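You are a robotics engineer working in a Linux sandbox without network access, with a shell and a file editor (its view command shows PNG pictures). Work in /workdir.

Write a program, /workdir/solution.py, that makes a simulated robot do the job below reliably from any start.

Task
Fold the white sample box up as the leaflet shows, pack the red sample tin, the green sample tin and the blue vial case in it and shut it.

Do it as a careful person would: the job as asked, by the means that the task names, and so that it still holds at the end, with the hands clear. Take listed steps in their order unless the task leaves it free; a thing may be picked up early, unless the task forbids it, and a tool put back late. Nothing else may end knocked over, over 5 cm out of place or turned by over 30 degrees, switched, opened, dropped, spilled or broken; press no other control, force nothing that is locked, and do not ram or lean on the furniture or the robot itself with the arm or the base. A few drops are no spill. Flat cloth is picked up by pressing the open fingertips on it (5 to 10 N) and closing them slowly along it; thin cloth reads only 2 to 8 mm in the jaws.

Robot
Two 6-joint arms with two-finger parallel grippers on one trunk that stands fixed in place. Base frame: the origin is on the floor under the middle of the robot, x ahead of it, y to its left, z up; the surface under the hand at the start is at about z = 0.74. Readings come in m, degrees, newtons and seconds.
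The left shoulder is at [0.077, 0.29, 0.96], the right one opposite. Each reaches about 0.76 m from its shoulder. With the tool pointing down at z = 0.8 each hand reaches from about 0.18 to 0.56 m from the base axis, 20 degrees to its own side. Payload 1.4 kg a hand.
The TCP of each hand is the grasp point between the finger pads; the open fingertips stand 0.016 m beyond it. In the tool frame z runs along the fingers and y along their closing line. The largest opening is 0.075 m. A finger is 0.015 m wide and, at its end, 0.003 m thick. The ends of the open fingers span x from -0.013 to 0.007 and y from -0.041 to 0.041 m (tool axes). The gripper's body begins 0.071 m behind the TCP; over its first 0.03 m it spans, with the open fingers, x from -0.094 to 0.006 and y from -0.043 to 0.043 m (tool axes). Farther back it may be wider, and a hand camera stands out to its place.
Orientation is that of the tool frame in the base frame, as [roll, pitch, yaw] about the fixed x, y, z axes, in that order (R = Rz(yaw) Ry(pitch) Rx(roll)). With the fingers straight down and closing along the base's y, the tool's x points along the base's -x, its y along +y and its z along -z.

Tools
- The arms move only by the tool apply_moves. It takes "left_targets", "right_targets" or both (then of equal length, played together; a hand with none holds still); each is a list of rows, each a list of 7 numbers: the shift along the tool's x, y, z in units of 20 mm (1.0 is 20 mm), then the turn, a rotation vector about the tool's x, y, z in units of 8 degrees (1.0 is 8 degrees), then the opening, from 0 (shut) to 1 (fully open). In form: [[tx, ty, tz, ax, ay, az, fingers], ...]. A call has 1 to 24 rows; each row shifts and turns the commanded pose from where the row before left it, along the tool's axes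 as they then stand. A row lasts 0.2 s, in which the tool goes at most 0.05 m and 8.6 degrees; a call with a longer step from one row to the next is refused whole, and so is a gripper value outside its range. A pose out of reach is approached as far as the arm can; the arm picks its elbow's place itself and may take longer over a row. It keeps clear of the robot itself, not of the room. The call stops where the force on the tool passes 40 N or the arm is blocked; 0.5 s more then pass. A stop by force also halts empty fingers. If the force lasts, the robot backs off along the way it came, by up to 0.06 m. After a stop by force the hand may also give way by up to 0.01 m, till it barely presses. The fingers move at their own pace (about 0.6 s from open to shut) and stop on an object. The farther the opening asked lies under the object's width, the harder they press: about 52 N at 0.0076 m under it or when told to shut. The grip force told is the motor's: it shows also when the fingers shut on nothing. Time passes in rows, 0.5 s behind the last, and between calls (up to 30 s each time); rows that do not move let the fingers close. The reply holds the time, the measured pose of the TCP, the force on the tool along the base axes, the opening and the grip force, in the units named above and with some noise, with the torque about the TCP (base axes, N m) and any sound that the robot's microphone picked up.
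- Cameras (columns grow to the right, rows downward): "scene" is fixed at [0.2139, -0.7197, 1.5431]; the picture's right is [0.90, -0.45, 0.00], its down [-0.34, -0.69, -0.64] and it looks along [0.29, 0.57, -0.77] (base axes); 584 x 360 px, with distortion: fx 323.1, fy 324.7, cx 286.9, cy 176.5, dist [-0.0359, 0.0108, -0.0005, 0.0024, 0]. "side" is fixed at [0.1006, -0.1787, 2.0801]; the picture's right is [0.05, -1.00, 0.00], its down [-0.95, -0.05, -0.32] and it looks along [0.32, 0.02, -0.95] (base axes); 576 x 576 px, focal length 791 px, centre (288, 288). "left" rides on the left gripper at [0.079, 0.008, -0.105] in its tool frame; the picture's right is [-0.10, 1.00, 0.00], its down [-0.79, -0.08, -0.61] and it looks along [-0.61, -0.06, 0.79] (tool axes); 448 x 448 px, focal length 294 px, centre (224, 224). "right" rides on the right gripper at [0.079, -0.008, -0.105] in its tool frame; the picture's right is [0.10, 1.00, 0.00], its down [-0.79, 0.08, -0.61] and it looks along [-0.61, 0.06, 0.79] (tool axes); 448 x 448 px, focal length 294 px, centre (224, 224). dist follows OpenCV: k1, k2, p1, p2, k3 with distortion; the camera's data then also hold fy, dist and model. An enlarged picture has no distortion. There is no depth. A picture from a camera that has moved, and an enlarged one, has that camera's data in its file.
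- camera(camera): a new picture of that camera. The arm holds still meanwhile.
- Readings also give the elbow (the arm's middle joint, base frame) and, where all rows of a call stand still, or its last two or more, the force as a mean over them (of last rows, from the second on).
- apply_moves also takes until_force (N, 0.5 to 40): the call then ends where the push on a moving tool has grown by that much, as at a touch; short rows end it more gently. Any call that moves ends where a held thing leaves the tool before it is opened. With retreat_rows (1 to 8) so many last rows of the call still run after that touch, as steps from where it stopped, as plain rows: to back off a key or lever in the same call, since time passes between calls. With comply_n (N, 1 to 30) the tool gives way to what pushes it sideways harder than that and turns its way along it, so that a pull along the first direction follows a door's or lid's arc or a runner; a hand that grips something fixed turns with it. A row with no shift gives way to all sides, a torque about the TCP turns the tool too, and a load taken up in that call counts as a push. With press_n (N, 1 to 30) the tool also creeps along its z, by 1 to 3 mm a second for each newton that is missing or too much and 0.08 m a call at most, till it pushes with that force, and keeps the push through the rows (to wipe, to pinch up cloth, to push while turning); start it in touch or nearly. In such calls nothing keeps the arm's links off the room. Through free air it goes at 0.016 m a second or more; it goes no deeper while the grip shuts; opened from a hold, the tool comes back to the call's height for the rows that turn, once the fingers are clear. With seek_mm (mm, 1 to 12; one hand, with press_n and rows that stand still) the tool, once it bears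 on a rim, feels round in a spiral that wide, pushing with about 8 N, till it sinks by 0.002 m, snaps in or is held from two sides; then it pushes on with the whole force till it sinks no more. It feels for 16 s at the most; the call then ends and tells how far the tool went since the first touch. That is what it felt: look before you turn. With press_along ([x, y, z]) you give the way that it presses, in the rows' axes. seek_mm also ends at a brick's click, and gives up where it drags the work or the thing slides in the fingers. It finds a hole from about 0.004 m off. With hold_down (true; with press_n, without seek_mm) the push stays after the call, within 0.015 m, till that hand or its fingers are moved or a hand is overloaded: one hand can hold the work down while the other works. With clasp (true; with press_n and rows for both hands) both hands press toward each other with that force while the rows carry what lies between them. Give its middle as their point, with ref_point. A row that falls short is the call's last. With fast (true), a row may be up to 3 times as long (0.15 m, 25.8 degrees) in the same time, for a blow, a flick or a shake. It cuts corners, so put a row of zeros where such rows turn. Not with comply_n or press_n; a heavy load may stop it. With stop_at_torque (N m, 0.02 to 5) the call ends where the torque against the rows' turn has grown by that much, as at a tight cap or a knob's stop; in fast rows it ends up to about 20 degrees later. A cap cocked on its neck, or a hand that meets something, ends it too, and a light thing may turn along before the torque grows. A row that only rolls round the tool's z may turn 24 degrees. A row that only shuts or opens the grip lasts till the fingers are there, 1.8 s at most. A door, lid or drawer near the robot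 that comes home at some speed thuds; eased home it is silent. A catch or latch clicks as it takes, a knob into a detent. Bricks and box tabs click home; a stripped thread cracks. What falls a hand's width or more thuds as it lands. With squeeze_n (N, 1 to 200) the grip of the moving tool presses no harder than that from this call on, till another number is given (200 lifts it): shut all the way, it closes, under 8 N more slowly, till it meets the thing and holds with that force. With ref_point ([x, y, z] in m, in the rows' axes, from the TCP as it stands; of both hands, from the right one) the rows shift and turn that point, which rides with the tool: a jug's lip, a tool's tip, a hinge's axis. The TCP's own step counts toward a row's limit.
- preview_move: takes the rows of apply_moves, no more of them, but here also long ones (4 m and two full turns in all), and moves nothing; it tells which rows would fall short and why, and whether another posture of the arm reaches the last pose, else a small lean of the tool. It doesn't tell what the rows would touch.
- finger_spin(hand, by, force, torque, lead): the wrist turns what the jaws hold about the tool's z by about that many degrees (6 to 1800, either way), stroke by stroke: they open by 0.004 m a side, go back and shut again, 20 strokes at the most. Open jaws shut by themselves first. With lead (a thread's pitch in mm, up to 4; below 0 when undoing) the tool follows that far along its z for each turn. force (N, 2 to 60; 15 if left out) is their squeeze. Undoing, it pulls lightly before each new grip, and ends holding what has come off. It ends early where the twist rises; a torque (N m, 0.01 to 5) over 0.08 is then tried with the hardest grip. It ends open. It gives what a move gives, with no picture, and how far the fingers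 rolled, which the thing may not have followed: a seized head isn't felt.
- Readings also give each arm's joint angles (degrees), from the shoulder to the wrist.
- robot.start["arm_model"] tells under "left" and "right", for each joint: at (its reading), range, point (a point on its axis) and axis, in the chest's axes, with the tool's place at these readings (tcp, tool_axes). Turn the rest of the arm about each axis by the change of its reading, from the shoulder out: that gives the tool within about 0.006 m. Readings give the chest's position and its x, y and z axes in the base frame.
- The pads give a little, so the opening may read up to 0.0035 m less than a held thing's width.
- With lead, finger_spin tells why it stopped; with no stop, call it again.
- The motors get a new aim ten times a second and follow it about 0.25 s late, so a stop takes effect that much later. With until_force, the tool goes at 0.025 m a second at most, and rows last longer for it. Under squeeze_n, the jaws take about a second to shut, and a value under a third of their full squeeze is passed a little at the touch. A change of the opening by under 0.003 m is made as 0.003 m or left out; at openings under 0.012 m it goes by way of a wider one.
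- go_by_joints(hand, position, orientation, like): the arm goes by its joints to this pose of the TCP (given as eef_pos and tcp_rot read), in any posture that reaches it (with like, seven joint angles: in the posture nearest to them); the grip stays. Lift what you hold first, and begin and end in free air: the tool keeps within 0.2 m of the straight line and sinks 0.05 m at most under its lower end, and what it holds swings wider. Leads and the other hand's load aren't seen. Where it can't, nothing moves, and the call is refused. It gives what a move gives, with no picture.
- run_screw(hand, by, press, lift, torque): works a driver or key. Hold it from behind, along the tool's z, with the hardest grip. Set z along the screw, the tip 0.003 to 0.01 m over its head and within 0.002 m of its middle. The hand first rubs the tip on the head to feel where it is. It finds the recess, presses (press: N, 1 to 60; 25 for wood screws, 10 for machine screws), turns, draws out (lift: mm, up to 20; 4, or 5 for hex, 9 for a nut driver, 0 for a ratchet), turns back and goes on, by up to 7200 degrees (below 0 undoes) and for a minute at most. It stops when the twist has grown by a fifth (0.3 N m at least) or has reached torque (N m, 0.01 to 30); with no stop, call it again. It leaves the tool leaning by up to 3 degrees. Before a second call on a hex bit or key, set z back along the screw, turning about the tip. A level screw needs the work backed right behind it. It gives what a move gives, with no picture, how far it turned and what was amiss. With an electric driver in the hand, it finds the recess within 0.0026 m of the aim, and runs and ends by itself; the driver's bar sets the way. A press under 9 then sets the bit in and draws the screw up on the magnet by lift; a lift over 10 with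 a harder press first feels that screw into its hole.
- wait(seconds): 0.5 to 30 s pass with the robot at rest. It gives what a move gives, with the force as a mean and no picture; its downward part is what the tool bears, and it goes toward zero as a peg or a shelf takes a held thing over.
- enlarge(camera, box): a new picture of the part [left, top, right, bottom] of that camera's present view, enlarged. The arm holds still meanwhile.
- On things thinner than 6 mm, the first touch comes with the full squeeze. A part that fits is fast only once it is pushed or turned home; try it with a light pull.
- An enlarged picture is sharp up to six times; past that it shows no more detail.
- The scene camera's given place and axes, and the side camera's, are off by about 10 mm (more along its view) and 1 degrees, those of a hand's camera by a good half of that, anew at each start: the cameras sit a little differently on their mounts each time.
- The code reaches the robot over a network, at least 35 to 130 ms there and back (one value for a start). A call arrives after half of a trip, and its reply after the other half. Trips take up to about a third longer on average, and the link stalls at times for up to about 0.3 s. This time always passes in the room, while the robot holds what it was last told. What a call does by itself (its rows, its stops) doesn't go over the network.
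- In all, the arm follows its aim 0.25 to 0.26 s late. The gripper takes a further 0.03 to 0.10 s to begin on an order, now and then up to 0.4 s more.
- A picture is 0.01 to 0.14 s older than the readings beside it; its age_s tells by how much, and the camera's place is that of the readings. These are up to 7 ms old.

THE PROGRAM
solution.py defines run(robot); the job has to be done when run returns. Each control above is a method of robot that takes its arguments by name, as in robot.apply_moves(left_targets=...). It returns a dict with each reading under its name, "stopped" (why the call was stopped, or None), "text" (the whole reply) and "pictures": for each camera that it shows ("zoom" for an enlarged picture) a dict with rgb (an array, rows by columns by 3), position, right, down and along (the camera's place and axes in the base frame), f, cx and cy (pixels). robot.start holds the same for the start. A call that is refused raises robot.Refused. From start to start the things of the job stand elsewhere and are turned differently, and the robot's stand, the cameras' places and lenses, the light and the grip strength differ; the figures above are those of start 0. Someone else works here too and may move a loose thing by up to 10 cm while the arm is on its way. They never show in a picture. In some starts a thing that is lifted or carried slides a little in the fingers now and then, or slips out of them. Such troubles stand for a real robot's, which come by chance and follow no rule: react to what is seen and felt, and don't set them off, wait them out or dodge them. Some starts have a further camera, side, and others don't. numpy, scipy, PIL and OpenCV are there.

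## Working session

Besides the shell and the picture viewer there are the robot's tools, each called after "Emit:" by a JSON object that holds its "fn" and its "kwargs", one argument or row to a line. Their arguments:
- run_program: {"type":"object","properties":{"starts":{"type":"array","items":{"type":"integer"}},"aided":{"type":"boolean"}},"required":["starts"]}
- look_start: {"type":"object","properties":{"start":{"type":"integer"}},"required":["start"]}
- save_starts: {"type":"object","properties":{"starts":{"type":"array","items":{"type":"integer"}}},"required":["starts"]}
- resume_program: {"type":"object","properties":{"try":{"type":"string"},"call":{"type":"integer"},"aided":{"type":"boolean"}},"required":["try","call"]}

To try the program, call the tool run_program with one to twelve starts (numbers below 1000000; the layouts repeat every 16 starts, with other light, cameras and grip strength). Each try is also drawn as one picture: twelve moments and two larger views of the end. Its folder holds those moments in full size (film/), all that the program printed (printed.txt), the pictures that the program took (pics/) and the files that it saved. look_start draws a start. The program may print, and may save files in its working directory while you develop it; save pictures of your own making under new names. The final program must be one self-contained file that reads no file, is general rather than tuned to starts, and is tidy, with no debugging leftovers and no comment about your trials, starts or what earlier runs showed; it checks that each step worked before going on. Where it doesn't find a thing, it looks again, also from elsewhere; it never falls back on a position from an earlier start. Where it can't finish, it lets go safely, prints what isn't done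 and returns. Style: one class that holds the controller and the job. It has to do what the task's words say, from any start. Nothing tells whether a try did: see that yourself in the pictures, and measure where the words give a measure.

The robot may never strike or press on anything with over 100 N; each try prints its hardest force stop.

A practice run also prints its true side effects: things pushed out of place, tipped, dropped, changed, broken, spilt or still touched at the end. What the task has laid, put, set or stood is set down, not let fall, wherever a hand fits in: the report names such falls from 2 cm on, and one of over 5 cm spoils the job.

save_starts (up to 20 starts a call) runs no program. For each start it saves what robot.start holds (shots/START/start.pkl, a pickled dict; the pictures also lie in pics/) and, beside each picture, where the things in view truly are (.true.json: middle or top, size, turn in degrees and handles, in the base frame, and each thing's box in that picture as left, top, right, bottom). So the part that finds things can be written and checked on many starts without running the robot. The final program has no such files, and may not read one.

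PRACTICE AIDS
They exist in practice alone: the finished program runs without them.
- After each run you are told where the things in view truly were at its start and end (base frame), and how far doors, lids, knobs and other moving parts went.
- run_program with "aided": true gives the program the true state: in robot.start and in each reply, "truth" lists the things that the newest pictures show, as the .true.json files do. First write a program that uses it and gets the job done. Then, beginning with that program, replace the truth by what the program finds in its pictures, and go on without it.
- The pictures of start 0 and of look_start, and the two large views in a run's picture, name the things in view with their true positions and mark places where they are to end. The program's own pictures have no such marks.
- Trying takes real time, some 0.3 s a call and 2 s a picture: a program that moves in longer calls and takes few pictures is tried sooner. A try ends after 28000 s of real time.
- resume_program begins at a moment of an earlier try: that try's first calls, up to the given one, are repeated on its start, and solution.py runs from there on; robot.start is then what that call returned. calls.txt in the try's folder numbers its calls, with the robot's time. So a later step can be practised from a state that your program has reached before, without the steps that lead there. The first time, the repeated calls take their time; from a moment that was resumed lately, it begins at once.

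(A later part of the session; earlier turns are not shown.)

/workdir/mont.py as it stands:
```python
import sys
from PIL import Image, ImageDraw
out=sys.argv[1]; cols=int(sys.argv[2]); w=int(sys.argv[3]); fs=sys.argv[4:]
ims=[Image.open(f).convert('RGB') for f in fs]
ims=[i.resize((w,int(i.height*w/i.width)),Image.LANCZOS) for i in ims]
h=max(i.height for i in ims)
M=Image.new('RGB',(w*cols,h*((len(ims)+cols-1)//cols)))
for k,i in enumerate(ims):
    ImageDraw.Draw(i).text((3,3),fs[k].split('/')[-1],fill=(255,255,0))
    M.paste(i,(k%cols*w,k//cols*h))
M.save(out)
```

```bash
cd /workdir; d=runs/098_start307; awk '$2>735 && $2<830' $d/calls.txt | awk '{printf "%s:%s:%s ", $1,$2,substr($4,1,3)}'; echo; python3 mont.py v/m307.png 6 300 $(ls $d/pics/*.png | tail -18); for s in 098_start303 098_start304 098_start306 099_start312; do t=$(grep go_by_joints runs/$s/calls.txt | sed -n 3p | cut -d' ' -f1); sed -n "$((t-14)),$((t+1))p" runs/$s/calls.txt | awk '{printf "%s:%s ", $2,substr($4,1,3)}'; echo; done
```

```text
343:738.0:app 344:739.9:app 345:741.3:app 346:745.7:app 347:748.8:wai 348:748.9:cam 349:749.8:app 350:754.0:app 351:756.7:app 352:758.0:app 353:758.1:cam 354:761.6:app 355:761.7:cam 356:766.1:app 357:768.1:app 358:769.5:app 359:771.9:app 360:773.1:app 361:773.9:app 362:774.7:go_ 363:776.0:app 364:777.1:app 365:778.0:go_ 366:780.4:app 367:783.4:app 368:784.8:app 369:784.9:cam 370:786.1:app 371:787.0:app 372:787.8:go_ 373:789.0:app 374:790.0:app 375:790.8:go_ 376:792.8:app 377:792.9:cam 378:797.2:app 379:799.2:app 380:800.6:app 381:804.2:app 382:807.3:wai 383:807.4:cam 384:808.4:app 385:812.6:app 386:815.2:app 387:816.7:app 388:819.7:wai 389:819.8:cam 390:823.0:wai 391:823.0:cam 392:827.6:app 
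542.0:app 543.5:app 545.0:app 547.0:app 548.2:app 549.5:app 550.9:app 552.3:app 554.1:app 555.8:app 557.8:app 559.0:app 560.3:app 561.1:app 561.9:go_ 563.6:app 
572.2:app 573.6:app 575.0:app 576.4:app 577.8:app 579.6:app 581.2:app 582.4:app 584.2:app 586.0:app 588.1:app 589.3:app 590.7:app 591.5:app 592.3:go_ 594.1:app 
547.5:app 548.4:app 550.0:app 551.4:app 552.5:app 554.0:app 555.4:app 556.8:app 558.5:app 559.9:app 561.9:app 563.0:app 564.4:app 565.2:app 566.0:go_ 567.9:app 
534.4:app 536.0:app 537.6:app 539.6:app 540.9:app 542.3:app 543.8:app 545.2:app 547.0:app 548.6:app 550.7:app 551.9:app 553.4:app 554.4:app 555.2:go_ 557.1:app 
```

View /workdir/v/m307.png

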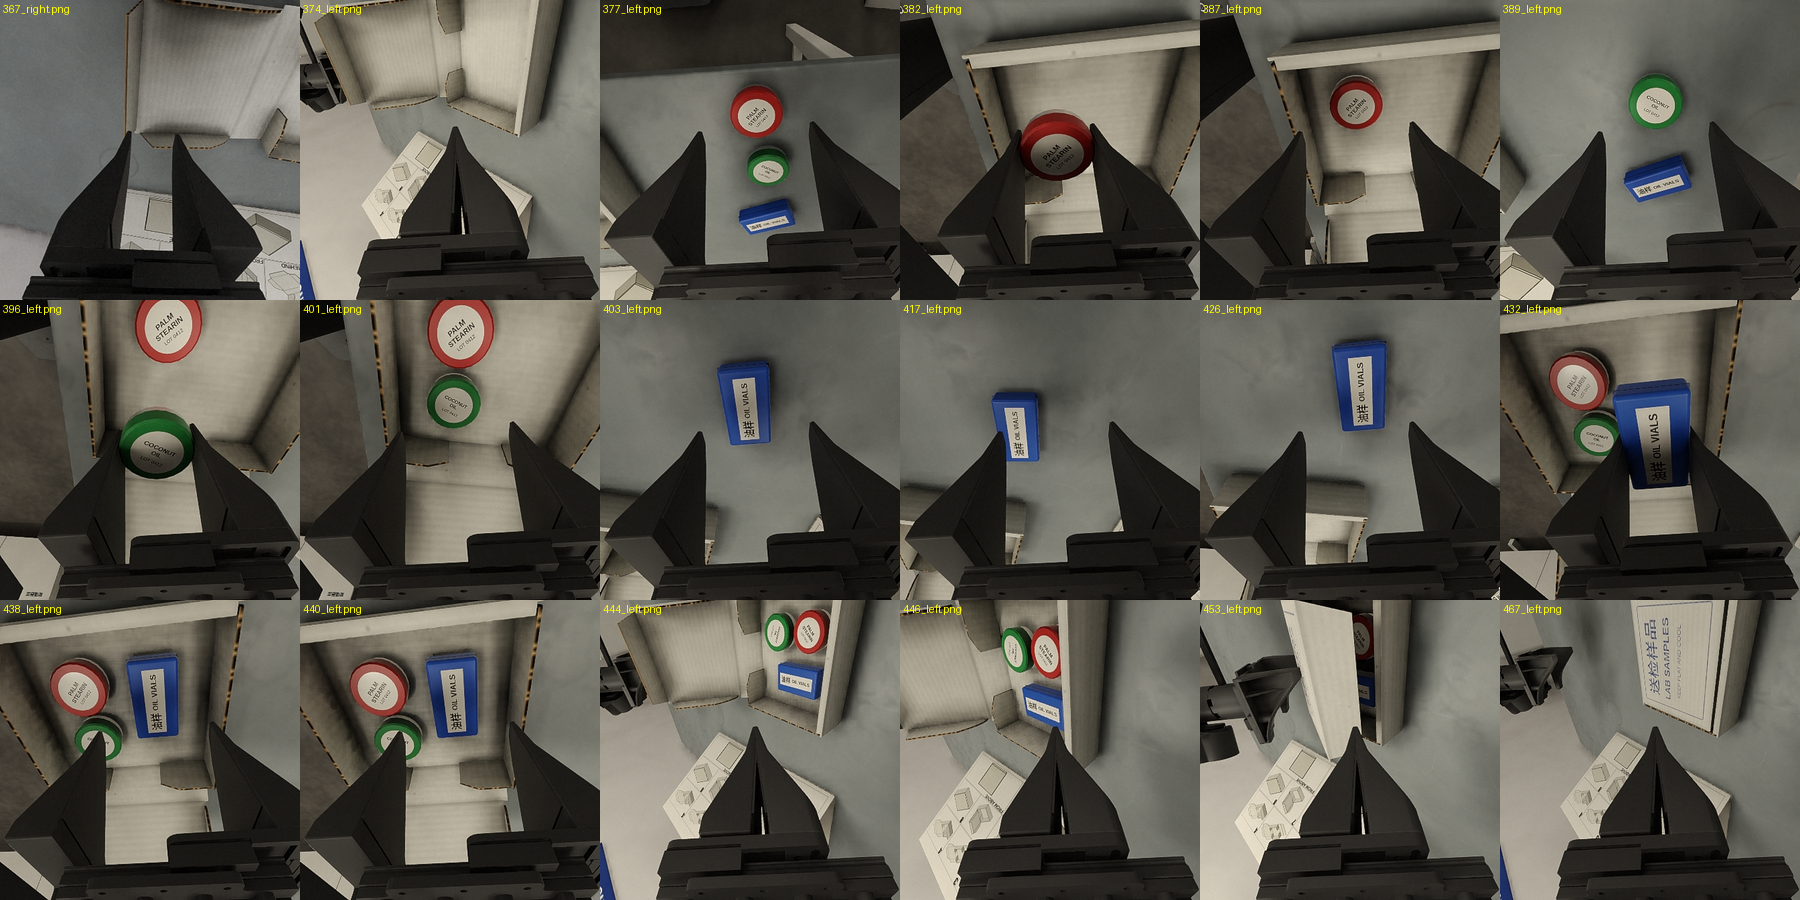

